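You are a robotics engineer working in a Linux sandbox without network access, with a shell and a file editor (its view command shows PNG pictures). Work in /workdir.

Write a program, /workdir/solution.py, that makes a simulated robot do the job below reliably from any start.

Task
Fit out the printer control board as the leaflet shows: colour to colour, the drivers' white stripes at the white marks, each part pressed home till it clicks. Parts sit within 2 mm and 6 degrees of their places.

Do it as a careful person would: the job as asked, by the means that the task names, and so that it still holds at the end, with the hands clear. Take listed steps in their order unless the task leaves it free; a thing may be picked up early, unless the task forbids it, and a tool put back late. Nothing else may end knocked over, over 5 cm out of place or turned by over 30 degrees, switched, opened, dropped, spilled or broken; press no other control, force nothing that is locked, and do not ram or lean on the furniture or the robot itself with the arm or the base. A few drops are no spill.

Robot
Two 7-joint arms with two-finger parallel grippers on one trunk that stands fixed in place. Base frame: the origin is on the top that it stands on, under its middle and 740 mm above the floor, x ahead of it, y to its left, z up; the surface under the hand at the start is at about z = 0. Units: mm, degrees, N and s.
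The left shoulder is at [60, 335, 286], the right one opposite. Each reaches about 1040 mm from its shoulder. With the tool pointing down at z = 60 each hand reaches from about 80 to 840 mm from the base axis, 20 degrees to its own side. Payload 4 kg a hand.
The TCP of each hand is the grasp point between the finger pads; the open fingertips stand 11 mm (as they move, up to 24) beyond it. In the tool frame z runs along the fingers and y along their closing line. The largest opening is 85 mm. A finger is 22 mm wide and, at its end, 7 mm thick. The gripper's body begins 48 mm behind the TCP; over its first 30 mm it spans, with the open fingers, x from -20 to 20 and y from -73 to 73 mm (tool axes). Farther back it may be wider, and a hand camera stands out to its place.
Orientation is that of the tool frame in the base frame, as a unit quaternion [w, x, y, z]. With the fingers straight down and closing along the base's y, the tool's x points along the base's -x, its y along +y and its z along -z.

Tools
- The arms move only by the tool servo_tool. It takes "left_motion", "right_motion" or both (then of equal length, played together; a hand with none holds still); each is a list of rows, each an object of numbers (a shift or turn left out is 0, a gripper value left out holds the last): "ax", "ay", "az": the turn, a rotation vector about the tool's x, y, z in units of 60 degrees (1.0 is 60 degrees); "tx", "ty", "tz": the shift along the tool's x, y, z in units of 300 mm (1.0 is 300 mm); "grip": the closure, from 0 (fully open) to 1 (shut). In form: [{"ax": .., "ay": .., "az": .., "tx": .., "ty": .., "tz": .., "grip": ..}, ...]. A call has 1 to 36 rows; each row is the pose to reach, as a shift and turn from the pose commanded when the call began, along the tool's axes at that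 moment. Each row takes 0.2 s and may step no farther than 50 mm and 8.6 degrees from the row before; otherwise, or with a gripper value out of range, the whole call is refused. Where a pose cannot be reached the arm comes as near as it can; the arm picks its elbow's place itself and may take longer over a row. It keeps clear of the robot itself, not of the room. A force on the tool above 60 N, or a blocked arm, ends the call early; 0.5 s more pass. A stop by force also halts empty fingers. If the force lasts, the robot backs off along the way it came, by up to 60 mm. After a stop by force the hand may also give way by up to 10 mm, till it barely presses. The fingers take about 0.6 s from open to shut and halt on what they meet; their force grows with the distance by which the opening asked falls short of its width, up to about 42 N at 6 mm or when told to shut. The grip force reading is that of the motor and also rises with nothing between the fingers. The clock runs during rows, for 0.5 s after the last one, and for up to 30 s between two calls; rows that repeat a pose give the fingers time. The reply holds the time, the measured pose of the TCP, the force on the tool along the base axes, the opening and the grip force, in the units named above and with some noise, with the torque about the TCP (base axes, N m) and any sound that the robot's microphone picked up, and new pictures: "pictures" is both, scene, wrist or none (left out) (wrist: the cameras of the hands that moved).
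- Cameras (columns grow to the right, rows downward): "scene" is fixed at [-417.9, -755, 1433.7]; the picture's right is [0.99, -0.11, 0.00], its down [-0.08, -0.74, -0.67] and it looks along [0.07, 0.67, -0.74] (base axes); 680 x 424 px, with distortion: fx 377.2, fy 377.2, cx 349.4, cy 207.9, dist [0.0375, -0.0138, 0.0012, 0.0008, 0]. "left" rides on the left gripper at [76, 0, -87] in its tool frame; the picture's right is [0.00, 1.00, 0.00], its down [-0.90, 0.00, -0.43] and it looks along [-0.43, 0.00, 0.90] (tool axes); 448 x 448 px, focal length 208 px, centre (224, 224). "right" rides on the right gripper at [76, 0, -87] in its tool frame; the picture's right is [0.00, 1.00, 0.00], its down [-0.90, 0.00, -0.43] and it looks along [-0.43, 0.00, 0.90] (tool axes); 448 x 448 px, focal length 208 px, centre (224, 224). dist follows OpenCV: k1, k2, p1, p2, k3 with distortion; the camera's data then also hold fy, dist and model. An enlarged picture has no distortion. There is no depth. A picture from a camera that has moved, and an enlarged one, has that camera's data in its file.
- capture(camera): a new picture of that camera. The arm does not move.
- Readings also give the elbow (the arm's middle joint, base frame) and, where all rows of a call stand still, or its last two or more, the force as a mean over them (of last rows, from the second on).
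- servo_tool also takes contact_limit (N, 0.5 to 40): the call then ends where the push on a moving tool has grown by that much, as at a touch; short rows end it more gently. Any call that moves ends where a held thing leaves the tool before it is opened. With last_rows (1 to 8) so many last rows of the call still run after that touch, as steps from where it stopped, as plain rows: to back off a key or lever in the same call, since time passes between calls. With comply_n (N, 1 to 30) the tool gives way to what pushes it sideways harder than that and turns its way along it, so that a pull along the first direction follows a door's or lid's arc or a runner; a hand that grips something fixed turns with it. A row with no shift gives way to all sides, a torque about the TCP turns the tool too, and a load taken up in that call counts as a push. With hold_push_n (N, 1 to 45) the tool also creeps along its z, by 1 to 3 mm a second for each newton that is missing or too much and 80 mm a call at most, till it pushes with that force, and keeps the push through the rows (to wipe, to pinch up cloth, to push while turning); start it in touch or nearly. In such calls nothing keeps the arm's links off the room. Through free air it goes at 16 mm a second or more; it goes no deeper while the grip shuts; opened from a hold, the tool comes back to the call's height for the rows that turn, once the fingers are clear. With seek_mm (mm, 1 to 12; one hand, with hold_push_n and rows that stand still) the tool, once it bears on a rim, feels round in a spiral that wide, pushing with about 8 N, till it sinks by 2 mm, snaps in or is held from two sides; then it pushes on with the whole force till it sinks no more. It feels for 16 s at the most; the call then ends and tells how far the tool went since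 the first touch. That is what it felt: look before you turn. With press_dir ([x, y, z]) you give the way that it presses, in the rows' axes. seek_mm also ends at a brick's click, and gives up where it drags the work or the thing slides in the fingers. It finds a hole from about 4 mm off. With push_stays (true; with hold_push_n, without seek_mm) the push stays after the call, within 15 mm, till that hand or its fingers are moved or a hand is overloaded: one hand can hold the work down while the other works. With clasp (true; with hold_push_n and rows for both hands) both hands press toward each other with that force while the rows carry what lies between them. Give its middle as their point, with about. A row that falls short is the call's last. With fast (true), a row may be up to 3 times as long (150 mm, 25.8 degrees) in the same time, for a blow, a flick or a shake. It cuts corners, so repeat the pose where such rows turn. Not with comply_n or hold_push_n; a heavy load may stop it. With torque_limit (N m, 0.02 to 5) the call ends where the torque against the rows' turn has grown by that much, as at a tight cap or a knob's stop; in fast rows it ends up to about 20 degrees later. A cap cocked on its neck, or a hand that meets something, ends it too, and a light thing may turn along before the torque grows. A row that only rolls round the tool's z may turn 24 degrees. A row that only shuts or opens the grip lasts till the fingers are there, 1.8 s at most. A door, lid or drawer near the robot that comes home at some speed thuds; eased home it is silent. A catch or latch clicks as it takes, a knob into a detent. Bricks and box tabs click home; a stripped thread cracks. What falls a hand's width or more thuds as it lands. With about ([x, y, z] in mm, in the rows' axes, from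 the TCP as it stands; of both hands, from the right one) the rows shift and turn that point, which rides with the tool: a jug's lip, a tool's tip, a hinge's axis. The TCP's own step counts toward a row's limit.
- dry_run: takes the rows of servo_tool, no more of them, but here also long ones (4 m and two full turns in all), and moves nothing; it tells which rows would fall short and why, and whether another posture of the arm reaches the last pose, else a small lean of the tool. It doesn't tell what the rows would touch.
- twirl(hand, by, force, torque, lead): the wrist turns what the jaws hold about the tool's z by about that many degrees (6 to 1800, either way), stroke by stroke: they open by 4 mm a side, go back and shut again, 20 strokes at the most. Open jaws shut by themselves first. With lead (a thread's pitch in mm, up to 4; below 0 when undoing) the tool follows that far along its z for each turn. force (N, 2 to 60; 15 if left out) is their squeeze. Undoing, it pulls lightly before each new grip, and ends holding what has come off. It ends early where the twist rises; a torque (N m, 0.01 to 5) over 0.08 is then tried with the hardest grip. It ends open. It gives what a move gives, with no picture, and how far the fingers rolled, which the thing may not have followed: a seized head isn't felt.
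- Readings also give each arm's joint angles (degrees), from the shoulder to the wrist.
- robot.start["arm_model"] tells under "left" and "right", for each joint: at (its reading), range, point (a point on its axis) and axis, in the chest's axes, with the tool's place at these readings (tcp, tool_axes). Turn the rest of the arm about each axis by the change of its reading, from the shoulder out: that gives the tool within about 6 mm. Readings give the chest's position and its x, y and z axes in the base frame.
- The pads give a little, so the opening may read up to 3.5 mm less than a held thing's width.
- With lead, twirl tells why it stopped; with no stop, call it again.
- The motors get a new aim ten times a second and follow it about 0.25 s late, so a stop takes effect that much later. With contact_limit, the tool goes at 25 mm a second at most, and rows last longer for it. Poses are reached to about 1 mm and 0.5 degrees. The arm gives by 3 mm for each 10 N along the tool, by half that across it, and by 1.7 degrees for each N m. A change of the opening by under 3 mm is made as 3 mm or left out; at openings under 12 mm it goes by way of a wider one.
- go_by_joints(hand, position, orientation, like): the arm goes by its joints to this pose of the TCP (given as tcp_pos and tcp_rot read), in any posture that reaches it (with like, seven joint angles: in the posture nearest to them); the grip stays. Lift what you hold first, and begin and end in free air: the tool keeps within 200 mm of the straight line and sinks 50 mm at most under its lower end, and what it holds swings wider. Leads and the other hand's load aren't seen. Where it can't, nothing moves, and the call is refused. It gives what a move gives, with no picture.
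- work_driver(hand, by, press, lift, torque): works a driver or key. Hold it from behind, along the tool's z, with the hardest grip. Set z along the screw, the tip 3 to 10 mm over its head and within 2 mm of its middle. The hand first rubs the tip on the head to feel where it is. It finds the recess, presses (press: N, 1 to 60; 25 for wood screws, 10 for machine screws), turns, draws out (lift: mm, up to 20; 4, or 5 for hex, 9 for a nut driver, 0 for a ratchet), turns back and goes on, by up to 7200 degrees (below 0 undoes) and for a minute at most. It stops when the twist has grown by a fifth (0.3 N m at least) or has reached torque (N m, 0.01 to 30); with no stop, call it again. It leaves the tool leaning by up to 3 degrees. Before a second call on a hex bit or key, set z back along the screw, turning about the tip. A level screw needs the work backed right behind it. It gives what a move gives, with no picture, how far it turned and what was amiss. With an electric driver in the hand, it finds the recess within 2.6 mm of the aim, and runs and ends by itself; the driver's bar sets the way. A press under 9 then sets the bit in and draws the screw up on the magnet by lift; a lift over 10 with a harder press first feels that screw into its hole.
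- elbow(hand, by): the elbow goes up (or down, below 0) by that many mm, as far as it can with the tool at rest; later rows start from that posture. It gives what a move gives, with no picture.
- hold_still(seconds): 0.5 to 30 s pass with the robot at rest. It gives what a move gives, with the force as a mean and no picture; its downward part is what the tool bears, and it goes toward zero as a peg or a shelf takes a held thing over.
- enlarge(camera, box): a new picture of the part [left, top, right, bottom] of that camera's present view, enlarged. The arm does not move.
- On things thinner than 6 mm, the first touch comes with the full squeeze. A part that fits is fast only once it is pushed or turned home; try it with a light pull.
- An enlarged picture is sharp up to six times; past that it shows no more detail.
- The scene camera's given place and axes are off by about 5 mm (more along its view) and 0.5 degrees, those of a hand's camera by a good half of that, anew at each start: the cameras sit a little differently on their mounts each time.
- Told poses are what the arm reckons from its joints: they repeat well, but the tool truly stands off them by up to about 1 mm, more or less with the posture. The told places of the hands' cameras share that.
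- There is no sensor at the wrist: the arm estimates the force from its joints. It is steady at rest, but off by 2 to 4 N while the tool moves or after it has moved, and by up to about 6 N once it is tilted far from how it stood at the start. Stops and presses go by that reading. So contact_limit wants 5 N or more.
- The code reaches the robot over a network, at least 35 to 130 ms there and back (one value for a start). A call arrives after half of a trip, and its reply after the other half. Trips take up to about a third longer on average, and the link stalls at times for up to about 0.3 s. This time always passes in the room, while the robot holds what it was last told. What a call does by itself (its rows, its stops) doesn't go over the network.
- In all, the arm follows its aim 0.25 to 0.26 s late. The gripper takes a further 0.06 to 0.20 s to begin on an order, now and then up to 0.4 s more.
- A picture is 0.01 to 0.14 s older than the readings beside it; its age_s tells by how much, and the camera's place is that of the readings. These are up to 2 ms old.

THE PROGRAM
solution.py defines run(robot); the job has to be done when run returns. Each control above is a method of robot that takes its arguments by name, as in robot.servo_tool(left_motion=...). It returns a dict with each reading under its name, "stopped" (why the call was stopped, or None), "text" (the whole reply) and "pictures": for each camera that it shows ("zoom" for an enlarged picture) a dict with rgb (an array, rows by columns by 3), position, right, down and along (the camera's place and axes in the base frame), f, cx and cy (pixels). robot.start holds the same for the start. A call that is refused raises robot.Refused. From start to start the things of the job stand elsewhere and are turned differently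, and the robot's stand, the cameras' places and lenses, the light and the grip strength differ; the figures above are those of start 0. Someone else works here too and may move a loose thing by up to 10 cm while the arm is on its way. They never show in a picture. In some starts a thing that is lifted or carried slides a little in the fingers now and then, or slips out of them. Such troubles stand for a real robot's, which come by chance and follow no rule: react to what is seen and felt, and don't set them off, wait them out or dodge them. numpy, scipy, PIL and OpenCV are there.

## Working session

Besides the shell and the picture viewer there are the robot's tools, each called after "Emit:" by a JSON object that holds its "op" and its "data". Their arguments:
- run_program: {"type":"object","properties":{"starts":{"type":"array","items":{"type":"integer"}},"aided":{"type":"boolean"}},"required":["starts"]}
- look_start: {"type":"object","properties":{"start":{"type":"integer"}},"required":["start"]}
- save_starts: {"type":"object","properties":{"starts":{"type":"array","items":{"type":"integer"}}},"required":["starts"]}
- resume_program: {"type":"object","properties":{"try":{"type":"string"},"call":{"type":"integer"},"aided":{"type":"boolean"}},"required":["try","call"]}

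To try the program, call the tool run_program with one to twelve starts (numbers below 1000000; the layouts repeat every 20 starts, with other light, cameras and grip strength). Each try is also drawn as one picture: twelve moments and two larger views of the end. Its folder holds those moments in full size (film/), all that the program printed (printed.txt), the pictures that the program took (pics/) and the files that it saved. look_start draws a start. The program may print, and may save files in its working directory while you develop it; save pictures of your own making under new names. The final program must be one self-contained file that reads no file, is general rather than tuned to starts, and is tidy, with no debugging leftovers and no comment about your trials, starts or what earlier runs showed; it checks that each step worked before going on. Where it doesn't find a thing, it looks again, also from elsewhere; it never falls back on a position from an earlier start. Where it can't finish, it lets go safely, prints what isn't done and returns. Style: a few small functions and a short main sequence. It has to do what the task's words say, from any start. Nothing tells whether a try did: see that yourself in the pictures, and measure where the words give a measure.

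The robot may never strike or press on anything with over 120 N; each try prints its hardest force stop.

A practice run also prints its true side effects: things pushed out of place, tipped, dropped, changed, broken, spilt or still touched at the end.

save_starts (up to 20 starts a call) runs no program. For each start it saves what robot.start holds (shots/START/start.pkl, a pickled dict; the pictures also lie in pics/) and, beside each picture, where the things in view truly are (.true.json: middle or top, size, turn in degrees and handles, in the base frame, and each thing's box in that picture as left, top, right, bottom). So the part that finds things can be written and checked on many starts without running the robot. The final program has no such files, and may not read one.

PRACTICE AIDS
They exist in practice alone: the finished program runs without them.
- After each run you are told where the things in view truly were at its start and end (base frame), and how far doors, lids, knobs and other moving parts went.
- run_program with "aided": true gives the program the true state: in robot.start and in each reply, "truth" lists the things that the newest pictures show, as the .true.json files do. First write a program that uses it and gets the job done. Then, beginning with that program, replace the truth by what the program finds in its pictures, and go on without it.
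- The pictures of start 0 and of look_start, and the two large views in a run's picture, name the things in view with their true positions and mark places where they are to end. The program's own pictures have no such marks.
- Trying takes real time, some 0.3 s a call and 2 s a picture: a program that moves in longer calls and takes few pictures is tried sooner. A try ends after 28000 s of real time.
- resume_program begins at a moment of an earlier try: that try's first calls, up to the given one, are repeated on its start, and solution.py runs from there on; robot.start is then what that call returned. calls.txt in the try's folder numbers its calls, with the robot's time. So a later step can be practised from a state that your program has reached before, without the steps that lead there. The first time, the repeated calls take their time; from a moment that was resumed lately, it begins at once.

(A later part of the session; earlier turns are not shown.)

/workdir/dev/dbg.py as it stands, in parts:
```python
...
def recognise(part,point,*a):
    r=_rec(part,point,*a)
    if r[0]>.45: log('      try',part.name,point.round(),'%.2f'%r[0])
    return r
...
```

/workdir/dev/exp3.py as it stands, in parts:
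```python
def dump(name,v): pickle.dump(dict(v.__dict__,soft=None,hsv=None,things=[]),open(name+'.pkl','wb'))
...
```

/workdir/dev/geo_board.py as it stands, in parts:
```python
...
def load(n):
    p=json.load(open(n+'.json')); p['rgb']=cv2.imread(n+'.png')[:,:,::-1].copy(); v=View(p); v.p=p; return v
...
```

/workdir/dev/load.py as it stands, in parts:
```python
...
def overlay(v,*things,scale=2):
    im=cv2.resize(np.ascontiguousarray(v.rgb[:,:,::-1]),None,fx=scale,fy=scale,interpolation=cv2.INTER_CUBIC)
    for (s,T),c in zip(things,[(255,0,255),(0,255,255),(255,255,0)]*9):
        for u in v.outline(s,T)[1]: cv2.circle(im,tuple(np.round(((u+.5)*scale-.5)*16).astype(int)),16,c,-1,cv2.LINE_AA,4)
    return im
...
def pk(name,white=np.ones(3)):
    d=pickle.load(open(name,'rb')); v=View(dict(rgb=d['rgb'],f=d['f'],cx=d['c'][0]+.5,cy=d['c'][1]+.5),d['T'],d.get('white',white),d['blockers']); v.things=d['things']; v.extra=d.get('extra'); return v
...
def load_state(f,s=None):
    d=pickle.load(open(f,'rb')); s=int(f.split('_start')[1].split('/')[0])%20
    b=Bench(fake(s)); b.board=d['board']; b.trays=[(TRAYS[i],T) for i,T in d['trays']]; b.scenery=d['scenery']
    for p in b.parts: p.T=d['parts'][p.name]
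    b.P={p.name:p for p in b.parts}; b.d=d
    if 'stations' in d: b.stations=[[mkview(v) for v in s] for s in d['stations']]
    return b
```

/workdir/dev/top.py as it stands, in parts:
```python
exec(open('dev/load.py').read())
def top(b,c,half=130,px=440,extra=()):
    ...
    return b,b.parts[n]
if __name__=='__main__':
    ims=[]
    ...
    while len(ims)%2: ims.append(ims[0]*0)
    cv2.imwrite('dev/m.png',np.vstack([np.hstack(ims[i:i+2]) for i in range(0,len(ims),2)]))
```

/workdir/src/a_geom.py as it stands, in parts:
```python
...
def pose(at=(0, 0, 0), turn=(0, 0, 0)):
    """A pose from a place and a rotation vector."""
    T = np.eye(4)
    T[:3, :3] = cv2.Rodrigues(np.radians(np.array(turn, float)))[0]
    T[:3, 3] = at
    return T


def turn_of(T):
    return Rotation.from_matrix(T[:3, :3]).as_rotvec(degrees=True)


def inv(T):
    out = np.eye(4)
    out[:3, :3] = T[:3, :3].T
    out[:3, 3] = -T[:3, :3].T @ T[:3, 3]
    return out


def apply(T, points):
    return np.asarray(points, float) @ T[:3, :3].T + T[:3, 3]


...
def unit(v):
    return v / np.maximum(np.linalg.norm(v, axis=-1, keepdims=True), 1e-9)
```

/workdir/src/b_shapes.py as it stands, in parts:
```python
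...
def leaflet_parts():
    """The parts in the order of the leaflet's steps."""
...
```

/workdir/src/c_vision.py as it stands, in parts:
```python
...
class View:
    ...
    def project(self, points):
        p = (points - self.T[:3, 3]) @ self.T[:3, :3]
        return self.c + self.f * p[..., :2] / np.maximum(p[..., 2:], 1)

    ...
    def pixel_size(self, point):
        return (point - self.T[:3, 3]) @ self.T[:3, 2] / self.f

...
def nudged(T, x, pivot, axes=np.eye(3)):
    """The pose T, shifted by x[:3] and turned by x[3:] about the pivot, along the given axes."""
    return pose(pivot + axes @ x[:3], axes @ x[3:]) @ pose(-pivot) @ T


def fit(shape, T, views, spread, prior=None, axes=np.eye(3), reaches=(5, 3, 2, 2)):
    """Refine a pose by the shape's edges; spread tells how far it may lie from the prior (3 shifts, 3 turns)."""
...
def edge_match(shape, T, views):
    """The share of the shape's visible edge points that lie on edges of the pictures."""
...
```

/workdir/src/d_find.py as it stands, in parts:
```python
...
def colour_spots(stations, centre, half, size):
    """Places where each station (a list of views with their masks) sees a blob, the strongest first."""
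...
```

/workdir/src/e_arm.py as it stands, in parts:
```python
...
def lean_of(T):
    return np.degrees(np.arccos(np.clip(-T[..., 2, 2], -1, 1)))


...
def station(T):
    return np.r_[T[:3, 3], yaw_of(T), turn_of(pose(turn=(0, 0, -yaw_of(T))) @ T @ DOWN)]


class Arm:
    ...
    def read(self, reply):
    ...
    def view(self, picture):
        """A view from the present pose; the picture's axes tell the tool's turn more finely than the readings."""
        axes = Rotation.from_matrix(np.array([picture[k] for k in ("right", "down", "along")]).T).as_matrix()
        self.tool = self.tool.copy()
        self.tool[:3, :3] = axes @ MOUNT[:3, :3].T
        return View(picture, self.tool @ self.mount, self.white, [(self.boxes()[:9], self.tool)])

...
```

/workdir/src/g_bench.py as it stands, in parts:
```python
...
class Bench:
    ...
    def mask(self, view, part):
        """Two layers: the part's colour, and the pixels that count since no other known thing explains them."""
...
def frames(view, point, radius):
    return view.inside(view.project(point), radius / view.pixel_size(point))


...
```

```bash
cd /workdir && cat > dev/t_slide.py <<'E'
exec(open('dev/load.py').read())
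cv2.setNumThreads(1)
P={p.name:p for p in leaflet_parts()}
def cases():
    for f in sorted(glob.glob('runs/020*/*_aim.pkl')+glob.glob('runs/019*/*_aim.pkl')):
        v=pk(f); e=v.extra
        if not e or not e.get('truth'): continue
        p=P[e['name']]; T=v.things[1]; err=(np.array(e['truth']['centre'])-apply(T,p.middle))@e['tool'][:3,:3]
        v.blockers=v.blockers[:1]
        yield f,v,p,e,T,err
def slid(s,a): return pose((0,0,s),(0,a,0))
def track(shape,mid,tool,held,view,margin=0.1):
    ray,across=unit(apply(tool@held,mid)-view.T[:3,3]),tool[:3,1]
    axes=np.linalg.qr(np.c_[across,ray,np.cross(across,ray)])[0]
    def fitted(T):
        T=fit(shape,T,[view],(0.5,0.3,1,1.5,0.7,0.7),axes=axes,reaches=(3,2,2)); return edge_match(shape,T,[view]),T
    near=fitted(tool@held)
    grid=[(edge_match(shape,tool@slid(s,a)@held,[view])-0.01*((s-3.5)/2)**2-0.01*(a/4)**2,s,a) for s in np.arange(0.5,8) for a in range(-9,10)]
    grid.sort(reverse=True)
    far=max((fitted(tool@slid(s,a)@held) for _,s,a in grid[:3]),key=lambda t:t[0])
    return near,far
if __name__=='__main__':
    rng=np.random.default_rng(0); R=[]; t0=time.time()
    for f,v,p,e,T,err in cases():
        tool=e['tool']; held=inv(tool)@T; bad=np.abs(err).max()>1.6 or e['truth'].get('tilt',0)>3
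        hz=lambda A: np.linalg.norm((A-T)[:2,3])
        n,fa=track(p.shape,p.middle,tool,held,v)
        if bad:
            print(f,p.name,err.round(1),'near %.2f far %.2f'%(n[0],fa[0]),((np.array(e['truth']['centre'])-apply(fa[1],p.middle))@tool[:3,:3]).round(1),turn_of(inv(tool)@fa[1]@inv(held)).round(1)); continue
        s,a=rng.uniform(2,6),rng.normal(0,3.5)
        n2,f2=track(p.shape,p.middle,tool,inv(slid(s,a))@held,v)
        R.append((f,p.kind,lean_of(tool),n[0],fa[0],hz(fa[1]),n2[0],hz(n2[1]),f2[0],hz(f2[1])))
    pickle.dump(R,open('/tmp/slide.pkl','wb')); print(time.time()-t0)
    A=np.array([r[2:] for r in R]); K=np.array([r[1] for r in R])
    for m in (0.03,0.06,0.1,0.15):
      print('margin',m)
      for k in sorted(set(K)):
        a=A[K==k]; jump=(a[:,2]>a[:,1]+m)&(a[:,3]>0.8); e=np.where(a[:,6]>a[:,4]+m,a[:,7],a[:,5])
        print('  ',k,len(a),'false',jump.sum(),'slid: err>1 %d, >2 %d (untracked >1 %d, >2 %d)'%((e>1).sum(),(e>2).sum(),(a[:,5]>1).sum(),(a[:,5]>2).sum()))
E
python3 dev/t_slide.py
```

```text
runs/019_start13/067_aim.pkl purple radio module [ 0.3 -0.3  0.5] near 0.38 far 0.48 [ 2.4 -0.6 -1.9] [ 0.2 -5.9 -0.3]
runs/019_start13/068_aim.pkl purple radio module [ 0.3  0.  -0.4] near 0.37 far 0.43 [ 0.7  0.1 -0.8] [ 0.3 -1.9 -0.5]
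runs/020_start0/047_aim.pkl blue fuse [-1.5  0.1  2.7] near 0.47 far 0.72 [0.1 0.1 0.7] [ 0.1 -3.7 -0.2]
runs/020_start0/048_aim.pkl blue fuse [-1.6  0.1  2.6] near 0.47 far 0.74 [-0.   0.1  0.5] [ 0.1 -3.6 -0.1]
runs/020_start0/049_aim.pkl blue fuse [-2.6  0.1  2.5] near 0.53 far 0.71 [-1.1  0.   0.5] [ 0.  -3.6 -0. ]
runs/020_start0/067_aim.pkl purple radio module [ 0.5 -0.8  1.7] near 0.18 far 0.61 [ 0.8 -0.9 -0.8] [ 0.1 -1.  -0.1]
runs/020_start16/055_aim.pkl purple radio module [0.6 1.  0.6] near 0.63 far 0.67 [0.8 0.9 0.1] [ 0.2 -1.3 -0.1]
runs/020_start16/056_aim.pkl purple radio module [0.1 0.4 0. ] near 0.71 far 0.74 [ 0.5  0.4 -0.4] [ 0.1 -1.  -0.1]
runs/020_start2/044_aim.pkl red fuse [-1.   0.7  2.3] near 0.60 far 0.72 [ 3.2  0.8 -1.7] [ -0.  -10.4   0. ]
runs/020_start2/045_aim.pkl red fuse [-1.2  0.5  1.8] near 0.61 far 0.66 [-0.   0.6 -0.1] [-0.1 -2.4 -0. ]
runs/020_start2/062_aim.pkl purple radio module [0.3 0.4 0.7] near 0.55 far 0.59 [0.7 0.5 0.3] [-0.2 -1.   0.3]
runs/020_start2/063_aim.pkl purple radio module [-0.1  0.7 -0.3] near 0.49 far 0.54 [ 3.3  0.8 -4.4] [-0.  -9.8  0.1]
runs/020_start4/040_aim.pkl red fuse [-0.7  0.2 -0. ] near 0.62 far 0.66 [-0.2  0.2 -0.6] [ 0.  -0.2 -0.1]
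runs/020_start5/046_aim.pkl blue fuse [ 1.8 -0.3  3.2] near 0.29 far 0.78 [-0.9 -0.4  2.5] [0.  6.2 0. ]
runs/020_start5/047_aim.pkl blue fuse [2.  0.3 3.4] near 0.46 far 0.88 [ 3.4  0.5 -2.4] [-0.2 -1.8 -0.1]
runs/020_start5/054_aim.pkl green terminal block [-0.1  0.3  3.5] near 0.24 far 0.51 [0.1 0.4 0.8] [ 0.   0.2 -0.1]
runs/020_start5/055_aim.pkl green terminal block [-0.1 -0.3  3.4] near 0.38 far 0.61 [ 0.4 -0.4  0.9] [ 0.1 -1.  -0.1]
runs/020_start5/063_aim.pkl orange terminal block [0.5 0.4 1.7] near 0.15 far 0.39 [ 2.3  0.4 -2.6] [-0.  -4.3  0.1]
runs/020_start5/064_aim.pkl orange terminal block [1.5 0.5 1.6] near 0.12 far 0.44 [ 3.7  0.4 -2.7] [-0.  -4.7 -0.1]
runs/020_start5/065_aim.pkl orange terminal block [1.8 0.4 1.3] near 0.18 far 0.43 [ 3.7  0.5 -2.9] [ 0.  -4.2  0.3]
runs/020_start7/035_aim.pkl blue heatsink [0.1 0.3 0.5] near 0.37 far 0.45 [ 0.7  0.2 -2. ] [-0.1 -0.7  0. ]
runs/020_start7/036_aim.pkl blue heatsink [0.1 0.3 0.3] near 0.47 far 0.54 [-0.8  0.3 -0.1] [ 0.   2.1 -0. ]
runs/020_start7/042_aim.pkl blue heatsink [ 1.5 -0.6  1.9] near 0.35 far 0.50 [-2.9 -0.5 -0.2] [0.1 9.  0.1]
runs/020_start7/043_aim.pkl blue heatsink [ 1.1 -0.5  1.4] near 0.38 far 0.55 [-3.3 -0.5 -0.7] [ 0.1  9.1 -0. ]
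runs/020_start7/071_aim.pkl purple radio module [-0.8  0.2  1.9] near 0.56 far 0.51 [-0.5  0.2  1.4] [ 0.  -0.3  0. ]
runs/020_start7/073_aim.pkl purple radio module [-1.6 -0.5  1.7] near 0.63 far 0.63 [-1.2 -0.4  1.2] [ 0.  -0.4  0. ]
runs/020_start7/076_aim.pkl purple radio module [-0.4  0.1  0.1] near 0.46 far 0.61 [ 1.8  0.3 -3.1] [-0.  -6.4  0.1]
runs/020_start7/077_aim.pkl purple radio module [-0.5  0.5 -0.1] near 0.50 far 0.56 [ 0.6  0.6 -1.5] [-0.1 -2.6  0.2]
runs/020_start7/078_aim.pkl purple radio module [-1.3  0.7  0.7] near 0.43 far 0.44 [-0.3  0.8 -0.7] [-0.2 -2.7  0.2]
runs/020_start7/079_aim.pkl purple radio module [-0.6  0.5  0.7] near 0.47 far 0.46 [-0.3  0.5  0.2] [-0.1 -0.3  0.1]
runs/020_start7/080_aim.pkl purple radio module [-0.3  0.5  0.7] near 0.49 far 0.54 [ 0.8  0.6 -0.7] [-0.1 -2.5  0.1]
runs/020_start7/081_aim.pkl purple radio module [-0.5  0.8  0.4] near 0.44 far 0.44 [-0.1  0.8 -0.1] [-0.  -0.7 -0. ]
runs/020_start9/048_aim.pkl blue fuse [-1.   0.3  1.6] near 0.48 far 0.65 [ 1.   0.3 -0.4] [ 0.1 -3.8 -0. ]
runs/020_start9/049_aim.pkl blue fuse [-1.1 -0.   1.1] near 0.66 far 0.67 [-0.8 -0.   0.6] [ 0.   0.2 -0. ]
runs/020_start9/050_aim.pkl blue fuse [-0.1  0.2  0.5] near 0.60 far 0.58 [0.3 0.2 0.1] [-0.  -0.3  0. ]
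runs/020_start9/066_aim.pkl purple radio module [-0.3 -0.2 -0.3] near 0.55 far 0.63 [ 0.8 -0.3 -1.8] [ 0.3 -2.5 -0.4]
runs/020_start9/067_aim.pkl purple radio module [ 0.5 -0.4 -0.2] near 0.52 far 0.58 [ 2.6 -0.6 -2.7] [ 0.  -5.7 -0.1]
171.8793671131134
margin 0.03
   driver 75 false 4 slid: err>1 4, >2 0 (untracked >1 45, >2 10)
   fan bridge 16 false 0 slid: err>1 0, >2 0 (untracked >1 6, >2 3)
   fuse 30 false 11 slid: err>1 11, >2 2 (untracked >1 28, >2 21)
   heatsink 72 false 7 slid: err>1 10, >2 4 (untracked >1 34, >2 15)
   radio module 25 false 1 slid: err>1 3, >2 0 (untracked >1 16, >2 8)
   terminal block 34 false 3 slid: err>1 4, >2 1 (untracked >1 30, >2 18)
margin 0.06
   driver 75 false 2 slid: err>1 4, >2 0 (untracked >1 45, >2 10)
   fan bridge 16 false 0 slid: err>1 0, >2 0 (untracked >1 6, >2 3)
   fuse 30 false 10 slid: err>1 11, >2 2 (untracked >1 28, >2 21)
   heatsink 72 false 1 slid: err>1 10, >2 3 (untracked >1 34, >2 15)
   radio module 25 false 1 slid: err>1 3, >2 0 (untracked >1 16, >2 8)
   terminal block 34 false 3 slid: err>1 4, >2 1 (untracked >1 30, >2 18)
margin 0.1
   driver 75 false 2 slid: err>1 4, >2 0 (untracked >1 45, >2 10)
   fan bridge 16 false 0 slid: err>1 0, >2 0 (untracked >1 6, >2 3)
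   fuse 30 false 9 slid: err>1 11, >2 2 (untracked >1 28, >2 21)
   heatsink 72 false 0 slid: err>1 11, >2 5 (untracked >1 34, >2 15)
   radio module 25 false 1 slid: err>1 3, >2 0 (untracked >1 16, >2 8)
   terminal block 34 false 2 slid: err>1 4, >2 2 (untracked >1 30, >2 18)
margin 0.15
   driver 75 false 1 slid: err>1 4, >2 0 (untracked >1 45, >2 10)
   fan bridge 16 false 0 slid: err>1 0, >2 0 (untracked >1 6, >2 3)
   fuse 30 false 6 slid: err>1 11, >2 2 (untracked >1 28, >2 21)
   heatsink 72 false 0 slid: err>1 20, >2 9 (untracked >1 34, >2 15)
   radio module 25 false 1 slid: err>1 3, >2 0 (untracked >1 16, >2 8)
   terminal block 34 false 1 slid: err>1 5, >2 2 (untracked >1 30, >2 18)
```

```bash
cd /workdir && cat > dev/t_slide2.py <<'E'
exec(open('dev/t_slide.py').read().split("if __name__")[0])
R=pickle.load(open('/tmp/slide.pkl','rb')); want={r[0] for r in R if r[4]>r[3]+0.1 and r[5]>0.8}
ims=[]
for f,v,p,e,T,err in cases():
    if f in want:
        tool=e['tool']; n,fa=track(p.shape,p.middle,tool,inv(tool)@T,v)
        print(f,p.name,'lean %.0f'%station(tool)[5],err.round(1),'near %.2f far %.2f'%(n[0],fa[0]),((np.array(e['truth']['centre'])-apply(fa[1],p.middle))@tool[:3,:3]).round(1),turn_of(inv(tool)@fa[1]@inv(inv(tool)@T)).round(1))
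        im=overlay(v,(p.shape,n[1]),(p.shape,fa[1]),scale=2); c=(v.project(apply(T,p.middle))*2).astype(int); r=int(2*15/v.pixel_size(T[:3,3]))
        im=cv2.resize(cv2.getRectSubPix(im,(2*r,2*r),tuple(map(float,c))),(300,300),interpolation=cv2.INTER_CUBIC); cv2.putText(im,f[9:-8],(3,12),0,.45,(0,255,255),1); ims.append(im)
while len(ims)%5: ims.append(ims[0]*0)
cv2.imwrite('dev/m.png',np.vstack([np.hstack(ims[i:i+5]) for i in range(0,len(ims),5)]))
E
python3 dev/t_slide2.py
```

```text
runs/019_start13/046_aim.pkl red fuse lean 45 [0.3 0.4 0.5] near 0.38 far 0.83 [ 3.1  0.6 -2.3] [-0.1 -5.3 -0. ]
runs/020_start0/040_aim.pkl red fuse lean 40 [-0.1 -0.3 -0.1] near 0.51 far 0.77 [ 3.8 -0.3 -4.9] [ 0.  -9.  -0.1]
runs/020_start0/045_aim.pkl blue fuse lean -30 [0.1 0.7 0.1] near 0.50 far 0.64 [ 1.   0.7 -1.1] [ 0.2 -2.1 -0.3]
runs/020_start0/065_aim.pkl purple radio module lean 25 [0.6 0.1 1.3] near 0.15 far 0.56 [ 0.1  0.1 -0.2] [ 0.  1. -0.]
runs/020_start2/042_aim.pkl red fuse lean 40 [-0.5  0.1  1.1] near 0.62 far 0.79 [ 2.2  0.2 -2. ] [-0.1 -5.5 -0.1]
runs/020_start2/049_aim.pkl blue fuse lean 46 [-0.4  0.   0.7] near 0.43 far 0.68 [ 1.5 -0.3 -1. ] [ 0.  -4.2  0.1]
runs/020_start3/022_aim.pkl yellow driver lean -0 [-0.2 -0.4 -0.5] near 0.45 far 0.64 [ 1.1 -0.4 -0.9] [ 0.1 -1.8 -0. ]
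runs/020_start3/023_aim.pkl yellow driver lean 1 [-0.3 -0.7 -0.4] near 0.39 far 0.52 [ 1.1 -0.6 -0.8] [ 0.1 -1.5 -0. ]
runs/020_start4/041_aim.pkl red fuse lean 46 [-0.4  0.2  0.3] near 0.60 far 0.71 [ 3.4  0.2 -3.6] [ 0.1 -6.7  0.1]
runs/020_start4/044_aim.pkl blue fuse lean 40 [0.4 0.3 0.5] near 0.54 far 0.69 [ 4.4  0.3 -3.4] [-0.1 -9.2  0. ]
runs/020_start4/047_aim.pkl green terminal block lean 40 [-0.4  0.7 -0.7] near 0.32 far 0.44 [ 3.   0.6 -1.8] [ 0.1 -8.6 -0. ]
runs/020_start5/066_aim.pkl orange terminal block lean 45 [1.5 0.  1.3] near 0.18 far 0.42 [ 1.  -0.1 -1.2] [-0.1  0.8 -0.1]
runs/020_start7/053_aim.pkl red fuse lean 44 [-0.9 -0.2  0. ] near 0.54 far 0.65 [ 1.6  0.  -1.7] [-0.  -5.2 -0.1]
runs/020_start9/047_aim.pkl blue fuse lean -35 [-1.5 -0.1  1.2] near 0.38 far 0.74 [ 0.3 -0.1 -0.9] [-0.  -3.6  0. ]
```

View /workdir/dev/m.png

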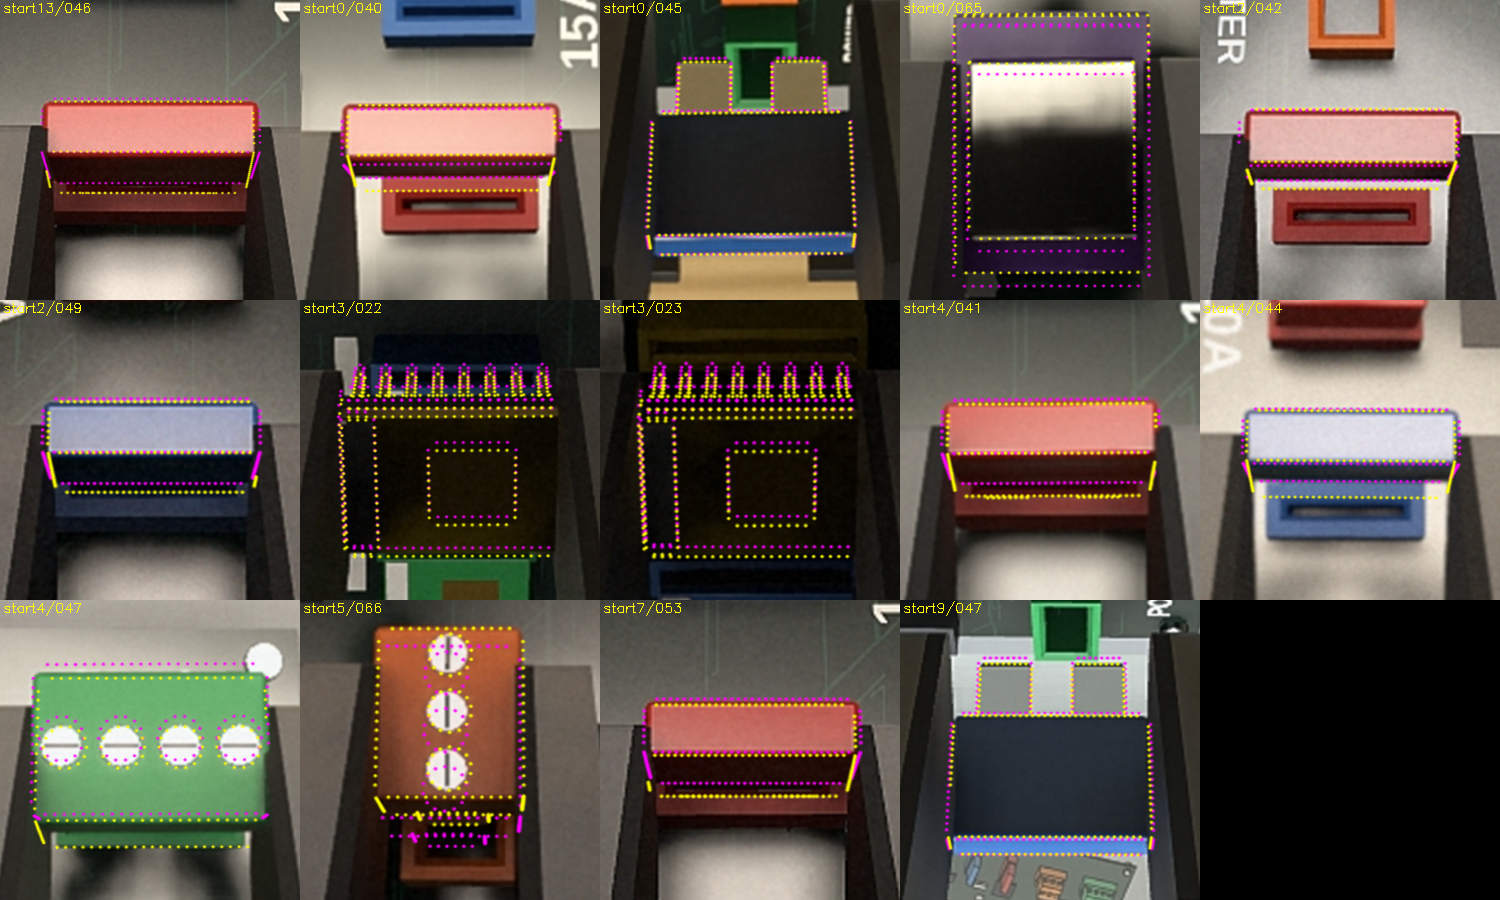

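```bash
cd /workdir && cat > dev/t_slide3.py <<'E'
exec(open('dev/t_slide.py').read().split("if __name__")[0])
def track(shape,mid,tool,held,view,dx=0.25,turns=(0,),rot=1.5,margin=0.1):
    T=tool@held; c=apply(T,mid)
    ray,across=unit(c-view.T[:3,3]),tool[:3,1]
    axes=np.linalg.qr(np.c_[across,ray,np.cross(across,ray)])[0]
    def fitted(T):
        T=fit(shape,T,[view],(0.5,0.3,1,rot,0.7,0.7),axes=axes,reaches=(3,2,2)); return edge_match(shape,T,[view]),T
    near=fitted(T)
    d=tool[:3,:3]@unit(np.array([dx,0,1]))
    tried=[nudged(T,np.r_[s*d,a*across],c) for s in np.arange(-3,8.1,0.25) if abs(s)>0.7 for a in turns]
    tried.sort(key=lambda T:-edge_match(shape,T,[view]))
    far=max(map(fitted,tried[:3]),key=lambda t:t[0])
    return far if far[0]>near[0]+margin else near
C=list(cases())
for kw in (dict(),dict(rot=3),dict(turns=(-4,0,4)),dict(margin=0.05),dict(dx=0),dict(dx=0.5)):
    rng=np.random.default_rng(0); R=[]; t0=time.time()
    for f,v,p,e,T,err in C:
        if p.kind=='heatsink' and e['truth']['tilt']>3: continue
        tool=e['tool']; m,T1=track(p.shape,p.middle,tool,inv(tool)@T,v,**kw)
        te=lambda T: np.linalg.norm((np.array(e['truth']['centre'])-apply(T,p.middle))[:2])
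        s,a=rng.uniform(2,5),rng.normal(0,3.)
        m2,T2=track(p.shape,p.middle,tool,inv(slid(s,a))@inv(tool)@T1,v,**kw)
        R.append((p.kind,te(T),te(T1),np.linalg.norm((T2-T1)[:2,3]),abs((T2-T1)[2,3])))
        if not kw and te(T1)>te(T)+0.5: print('worse',f,p.name,te(T),te(T1))
    A=np.array([r[1:] for r in R]); K=np.array([r[0] for r in R]); print(kw,'%.0fs'%(time.time()-t0),'mean err %.2f -> %.2f; >1.3: %d -> %d'%(*A[:,:2].mean(0),*(A[:,:2]>1.3).sum(0)),' slid:',' '.join('%s %d/%d/%d'%(k[:4],(A[K==k,2]>1).sum(),(A[K==k,2]>2).sum(),(K==k).sum()) for k in sorted(set(K))),'dz %.1f'%A[:,3].mean())
E
python3 dev/t_slide3.py
```

```text
{} 69s mean err 0.67 -> 0.61; >1.3: 24 -> 14  slid: driv 28/6/75 fan  6/2/16 fuse 12/7/41 heat 24/2/72 radi 13/2/42 term 13/1/39 dz 1.5
{'rot': 3} 68s mean err 0.67 -> 0.61; >1.3: 24 -> 15  slid: driv 25/4/75 fan  6/2/16 fuse 14/7/41 heat 23/2/72 radi 10/1/42 term 11/2/39 dz 1.5
{'turns': (-4, 0, 4)} 158s mean err 0.67 -> 0.64; >1.3: 24 -> 18  slid: driv 27/6/75 fan  5/3/16 fuse 17/14/41 heat 20/2/72 radi 13/2/42 term 11/2/39 dz 1.5
{'margin': 0.05} 62s mean err 0.67 -> 0.61; >1.3: 24 -> 15  slid: driv 28/6/75 fan  5/3/16 fuse 11/8/41 heat 27/2/72 radi 13/2/42 term 11/1/39 dz 1.3
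{'dx': 0} 67s mean err 0.67 -> 0.61; >1.3: 24 -> 13  slid: driv 24/7/75 fan  7/0/16 fuse 14/8/41 heat 21/5/72 radi 12/1/42 term 13/3/39 dz 1.3
{'dx': 0.5} 59s mean err 0.67 -> 0.64; >1.3: 24 -> 17  slid: driv 38/11/75 fan  11/6/16 fuse 19/9/41 heat 24/2/72 radi 17/2/42 term 16/2/39 dz 1.9
```

```bash
cd /workdir && cat > dev/t_slide3.py <<'E'
exec(open('dev/t_slide.py').read().split("if __name__")[0])
def track(shape,mid,tool,held,view,lim=1.6,pen=0.01,rot=2,margin=0.1):
    T=tool@held; c=apply(T,mid)
    ray,across=unit(c-view.T[:3,3]),tool[:3,1]
    axes=np.linalg.qr(np.c_[across,ray,np.cross(across,ray)])[0]
    def best(slides,pen=0):
        tried=sorted(((edge_match(shape,tool@slid(s,a)@held,[view])-pen*(((s-3.5)/1.5)**2+(a/3.5)**2),s,a) for s,a in slides),reverse=True)
        out=[]
        for m,s,a in tried[:3]:
            T=fit(shape,tool@slid(s,a)@held,[view],(0.5,0.3,1,rot,0.7,0.7),axes=axes,reaches=(3,2,2))
            out.append((edge_match(shape,T,[view])-pen*(((s-3.5)/1.5)**2+(a/3.5)**2),T))
        return max(out,key=lambda t:t[0])
    near=best([(0,0)]); far=best([(s,0) for s in np.arange(-3,9.1,0.33)])
    if far[0]<near[0]+margin: return near
    if (apply(far[1],mid)-c)@tool[:3,2]<lim: return far
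    return best(itertools.product(np.arange(1,7.1,1),range(-8,9)),pen)
C=list(cases())
for kw in (dict(),dict(pen=0.03),dict(pen=0.06),dict(pen=0.03,lim=1)):
    rng=np.random.default_rng(0); R=[]; t0=time.time()
    for f,v,p,e,T,err in C:
        if p.kind=='heatsink' and e['truth']['tilt']>3: continue
        tool=e['tool']; m,T1=track(p.shape,p.middle,tool,inv(tool)@T,v,**kw)
        te=lambda T: np.linalg.norm((np.array(e['truth']['centre'])-apply(T,p.middle))[:2])
        s,a=rng.uniform(2,5),rng.normal(0,3.)
        m2,T2=track(p.shape,p.middle,tool,inv(slid(s,a))@inv(tool)@T1,v,**kw)
        R.append((p.kind,te(T),te(T1),np.linalg.norm((T2-T1)[:2,3]),abs((T2-T1)[2,3])))
        if te(T1)>te(T)+0.5 or 'start5' in f and np.abs(err).max()>1.5: print('   ',f[5:-8],p.name,err.round(1),((np.array(e['truth']['centre'])-apply(T1,p.middle))@tool[:3,:3]).round(1))
    A=np.array([r[1:] for r in R]); K=np.array([r[0] for r in R]); print(kw,'%.0fs'%(time.time()-t0),'mean err %.2f -> %.2f; >1.3: %d -> %d'%(*A[:,:2].mean(0),*(A[:,:2]>1.3).sum(0)),' slid:',' '.join('%s %d/%d/%d'%(k[:4],(A[K==k,2]>1).sum(),(A[K==k,2]>2).sum(),(K==k).sum()) for k in sorted(set(K))),'dz %.1f'%A[:,3].mean())
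E
timeout 570 python3 dev/t_slide3.py
```

```text
    020_start5/046 blue fuse [ 1.8 -0.3  3.2] [-1.4 -0.4  3.1]
    020_start5/047 blue fuse [2.  0.3 3.4] [ 3.   0.5 -1.8]
    020_start5/054 green terminal block [-0.1  0.3  3.5] [0.6 0.4 0.2]
    020_start5/055 green terminal block [-0.1 -0.3  3.4] [ 0.8 -0.4  0.3]
    020_start5/063 orange terminal block [0.5 0.4 1.7] [ 0.3  0.4 -1.4]
    020_start5/064 orange terminal block [1.5 0.5 1.6] [ 1.4  0.5 -1.4]
    020_start5/065 orange terminal block [1.8 0.4 1.3] [ 4.2  0.5 -3.3]
    020_start5/066 orange terminal block [1.5 0.  1.3] [ 1.9 -0.1 -2.7]
{} 124s mean err 0.67 -> 0.62; >1.3: 24 -> 13  slid: driv 6/2/75 fan  1/0/16 fuse 16/9/41 heat 15/2/72 radi 3/0/42 term 6/1/39 dz 1.1
    020_start5/046 blue fuse [ 1.8 -0.3  3.2] [-1.4 -0.4  3.1]
    020_start5/047 blue fuse [2.  0.3 3.4] [ 3.   0.5 -1.8]
    020_start5/054 green terminal block [-0.1  0.3  3.5] [0.6 0.4 0.2]
    020_start5/055 green terminal block [-0.1 -0.3  3.4] [ 0.8 -0.4  0.3]
    020_start5/063 orange terminal block [0.5 0.4 1.7] [ 0.3  0.4 -1.4]
    020_start5/064 orange terminal block [1.5 0.5 1.6] [ 1.4  0.5 -1.4]
    020_start5/065 orange terminal block [1.8 0.4 1.3] [ 3.3  0.5 -2.4]
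    020_start5/066 orange terminal block [1.5 0.  1.3] [ 1.9 -0.1 -2.7]
{'pen': 0.03} 108s mean err 0.67 -> 0.62; >1.3: 24 -> 13  slid: driv 7/2/75 fan  1/0/16 fuse 14/7/41 heat 15/3/72 radi 4/0/42 term 6/1/39 dz 1.1
    020_start5/046 blue fuse [ 1.8 -0.3  3.2] [ 0.3 -0.1 -0.5]
    020_start5/047 blue fuse [2.  0.3 3.4] [ 3.   0.5 -1.8]
    020_start5/054 green terminal block [-0.1  0.3  3.5] [0.4 0.4 0.4]
    020_start5/055 green terminal block [-0.1 -0.3  3.4] [ 0.8 -0.4  0.3]
    020_start5/063 orange terminal block [0.5 0.4 1.7] [ 0.3  0.4 -1.4]
    020_start5/064 orange terminal block [1.5 0.5 1.6] [ 1.4  0.5 -1.4]
    020_start5/065 orange terminal block [1.8 0.4 1.3] [ 1.6  0.4 -1.7]
    020_start5/066 orange terminal block [1.5 0.  1.3] [ 1.9 -0.1 -2.7]
{'pen': 0.06} 114s mean err 0.67 -> 0.61; >1.3: 24 -> 13  slid: driv 6/2/75 fan  1/0/16 fuse 12/9/41 heat 17/4/72 radi 6/0/42 term 6/1/39 dz 1.1
    020_start5/046 blue fuse [ 1.8 -0.3  3.2] [-1.4 -0.4  3.1]
    020_start5/047 blue fuse [2.  0.3 3.4] [ 3.   0.5 -1.8]
    020_start5/054 green terminal block [-0.1  0.3  3.5] [0.6 0.4 0.2]
    020_start5/055 green terminal block [-0.1 -0.3  3.4] [ 0.8 -0.4  0.3]
    020_start5/063 orange terminal block [0.5 0.4 1.7] [ 0.3  0.4 -1.4]
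    020_start5/064 orange terminal block [1.5 0.5 1.6] [ 1.4  0.5 -1.4]
    020_start5/065 orange terminal block [1.8 0.4 1.3] [ 3.3  0.5 -2.4]
    020_start5/066 orange terminal block [1.5 0.  1.3] [ 1.9 -0.1 -2.7]
{'pen': 0.03, 'lim': 1} 148s mean err 0.67 -> 0.62; >1.3: 24 -> 14  slid: driv 6/2/75 fan  1/0/16 fuse 14/7/41 heat 15/3/72 radi 3/0/42 term 6/1/39 dz 1.0
```

```bash
cd /workdir && awk '/^== red driver/,/^== green driver/' runs/020_start5/log.txt | grep -v "swing\|  try" | cut -c1-150 | head -16; awk '/^== green terminal/,/^== orange/' runs/020_start16/log.txt | grep -v "swing\|  try" | cut -c1-150 | head -14; grep -h "PLAY FAILED" runs/020*/log.txt | cut -c1-190 | head -5; grep -c "PLAY FAILED" runs/020*/log.txt
cat > /tmp/t.py <<'E'
exec(open('dev/load.py').read())
b=load_state('runs/020_start7/001_look.pkl'); st=b.stations; p=b.P['blue heatsink']; spot=np.array([342.2,-35.8,14.5])
views=[min(vs,key=lambda v:v.pixel_size(spot)+10*(not frames(v,spot,p.radius))) for vs in st]; masks=[b.mask(v,p) for v in views]
for r in p.rests:
    s,T=recognise(p,spot,views,masks,[pose(turn=(0,0,y))@r for y in range(0,360,12)]); print(s,T[2,:3],apply(T,p.middle))
b=load_state('runs/020_start7/002_look.pkl'); st=b.stations; p=b.P['teal fan bridge']
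masks={v:b.mask(v,p) for vs in st for v in vs}
print(colour_spots([[(v,masks[v][...,0].copy()) for v in vs] for vs in st],b.d['centre'],190,p.radius))
cv2.imwrite('dev/m.png',np.hstack([np.vstack([vs[0].rgb[:,:,::-1],(np.dstack([masks[vs[0]][...,0]]*3)*255).astype(np.uint8)]) for vs in st]))
E
python3 /tmp/t.py
```

```text
== red driver t 183.3 real 408
 plan right final cost 1.30 axis 1 open+10 touch 0 start [233. 294.  36. -90.   0.   0.] goal [320.  76.  46. -91.   0.   0.] 1s
  locate 003_loc_red_driver [-0.8  0.5  0.   0.   0.  -0.6] match 0.82 like 0.90 twin 0.61
        TRUE [-0.3 -0.2  0. ] yaw -90 tilt 0/0
  lower -2.2 [0.4 0.3] 
  picked w 20.4 of 20.3
  held [-0.4 -0.1 -0.4] [ 0.1 -0.4 -0.1] match 0.73 w 20.4
        TRUE [ 0.6 -0.5 -0.1] yaw -91 tilt 0/0
  board 004_aim True [ 0.1 -0.2  0.   0. ] match 0.81
SETBACK the fingers have no room at the place of the red driver t 220.5
  lower -2.5 [0.  0.5] 
 plan right final cost 1.67 axis 1 open+10 touch 1 start [233. 295.  36.  90.   0.   0.] goal [320.  76.  45.  89.   0.   0.] 1s
  locate 005_loc_red_driver [-0.1 -0.2  0.   0.   0.   0.2] match 0.86 like 0.93 twin 0.61
        TRUE [-0.1 -0.3  0. ] yaw -90 tilt 0/0
  lower -2.6 [-0.2  0. ] 
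  picked w 20.4 of 20.3
== green terminal block t 760.7 real 1335
 plan right final cost 1.30 axis 0 open+10 touch 1 start [ 241. -451.   43.    0.    0.   20.] goal [ 270. -208.   49.   -7.    0.   20.] 0s
  locate 044_loc_green_terminal_block [ 2.5 -0.2  0.   0.   0.   0.4] match 0.64 like 0.74 twin 0.74
        TRUE [-0.8  0.3  0.5] yaw -90 tilt 0/0
  tray [ 0.   0.2 -0.1]
  lower -2.6 [ 0.2 -0.9] 
SETBACK the fingers missed the green terminal block t 776.5
 plan right final cost 1.36 axis 0 open+10 touch 1 start [ 239. -453.   42. -180.    0.  -15.] goal [ 268. -207.   49.  173.    0.  -15.] 0s
  locate 045_loc_green_terminal_block [-0.3  0.1  0.   0.   0.  -1. ] match 0.54 like 0.71 twin 0.71
        TRUE [-0.9  0.   0.5] yaw -90 tilt 0/0
  tray [-0.3 -0.2  0. ]
  lower -1.7 [ 0.  -0.1] 
  picked w 20.3 of 20.3
  held [0.  0.1 0. ] [ 0.1  0.7 -0.1] match 0.49 w 20.3
PLAY FAILED left [ 316.73 -236.35   58.63   82.64   -0.02    0.32   -0.  ] [ 316.4  -236.4    55.25   82.71    0.08    0.09    0.  ] [62.9 56.2 -5.7 63.8  5.3 60.2 28.6] [0.2 0.3 0.1]
PLAY FAILED left [ 315.4  -236.3    66.85   83.03   -0.68    0.45   -0.  ] [ 315.5  -236.     62.55   83.03   -0.68    0.45   -0.  ] [62.1 55.2 -8.1 64.8  8.  59.7 26.3] [ 0.7  1.5 -0.2]
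PLAY FAILED left [ 312.1  -264.     65.25   82.58   -0.27    0.43   -0.  ] [ 311.9  -263.8    61.65   82.46   -0.28    0.55   -0.  ] [62.9 58.9 -9.8 56.9  9.3 64.2 25.6] [ 0.5  1.6 -0.6]
PLAY FAILED left [ 308.9  -289.55   66.43   82.78   -0.57    5.77    0.  ] [ 308.2  -289.6    63.25   83.02   -0.67    5.64    0.  ] [ 62.1  58.8 -12.1  57.6   9.5  59.2  24.5] [-0.5  1.2 -0
PLAY FAILED left [ 272.2  -171.8    59.75 -148.2     0.46    0.35    0.  ] [ 272.3  -171.6    56.35 -148.2     0.46    0.35    0.  ] [ 80.4  48.1  23.1  85.4 -21.7  50.5 -82.2] [ 1.3  0.2 -1
runs/020_start0/log.txt:0
runs/020_start16/log.txt:4
runs/020_start2/log.txt:2
runs/020_start3/log.txt:2
runs/020_start4/log.txt:1
runs/020_start5/log.txt:2
runs/020_start7/log.txt:5
runs/020_start9/log.txt:1
0.7870656851233343 [-0.  0.  1.] [342.44 -36.05  14.1 ]
0.6366583683042996 [-0.01 -0.01 -1.  ] [342.37 -36.03  14.27]
0.6568996324102757 [-0.04  1.    0.04] [342.49 -35.84  13.79]
[array([ 381.2, -603.3,    6. ]), array([ 383.2, -495.3,   22. ])]
```

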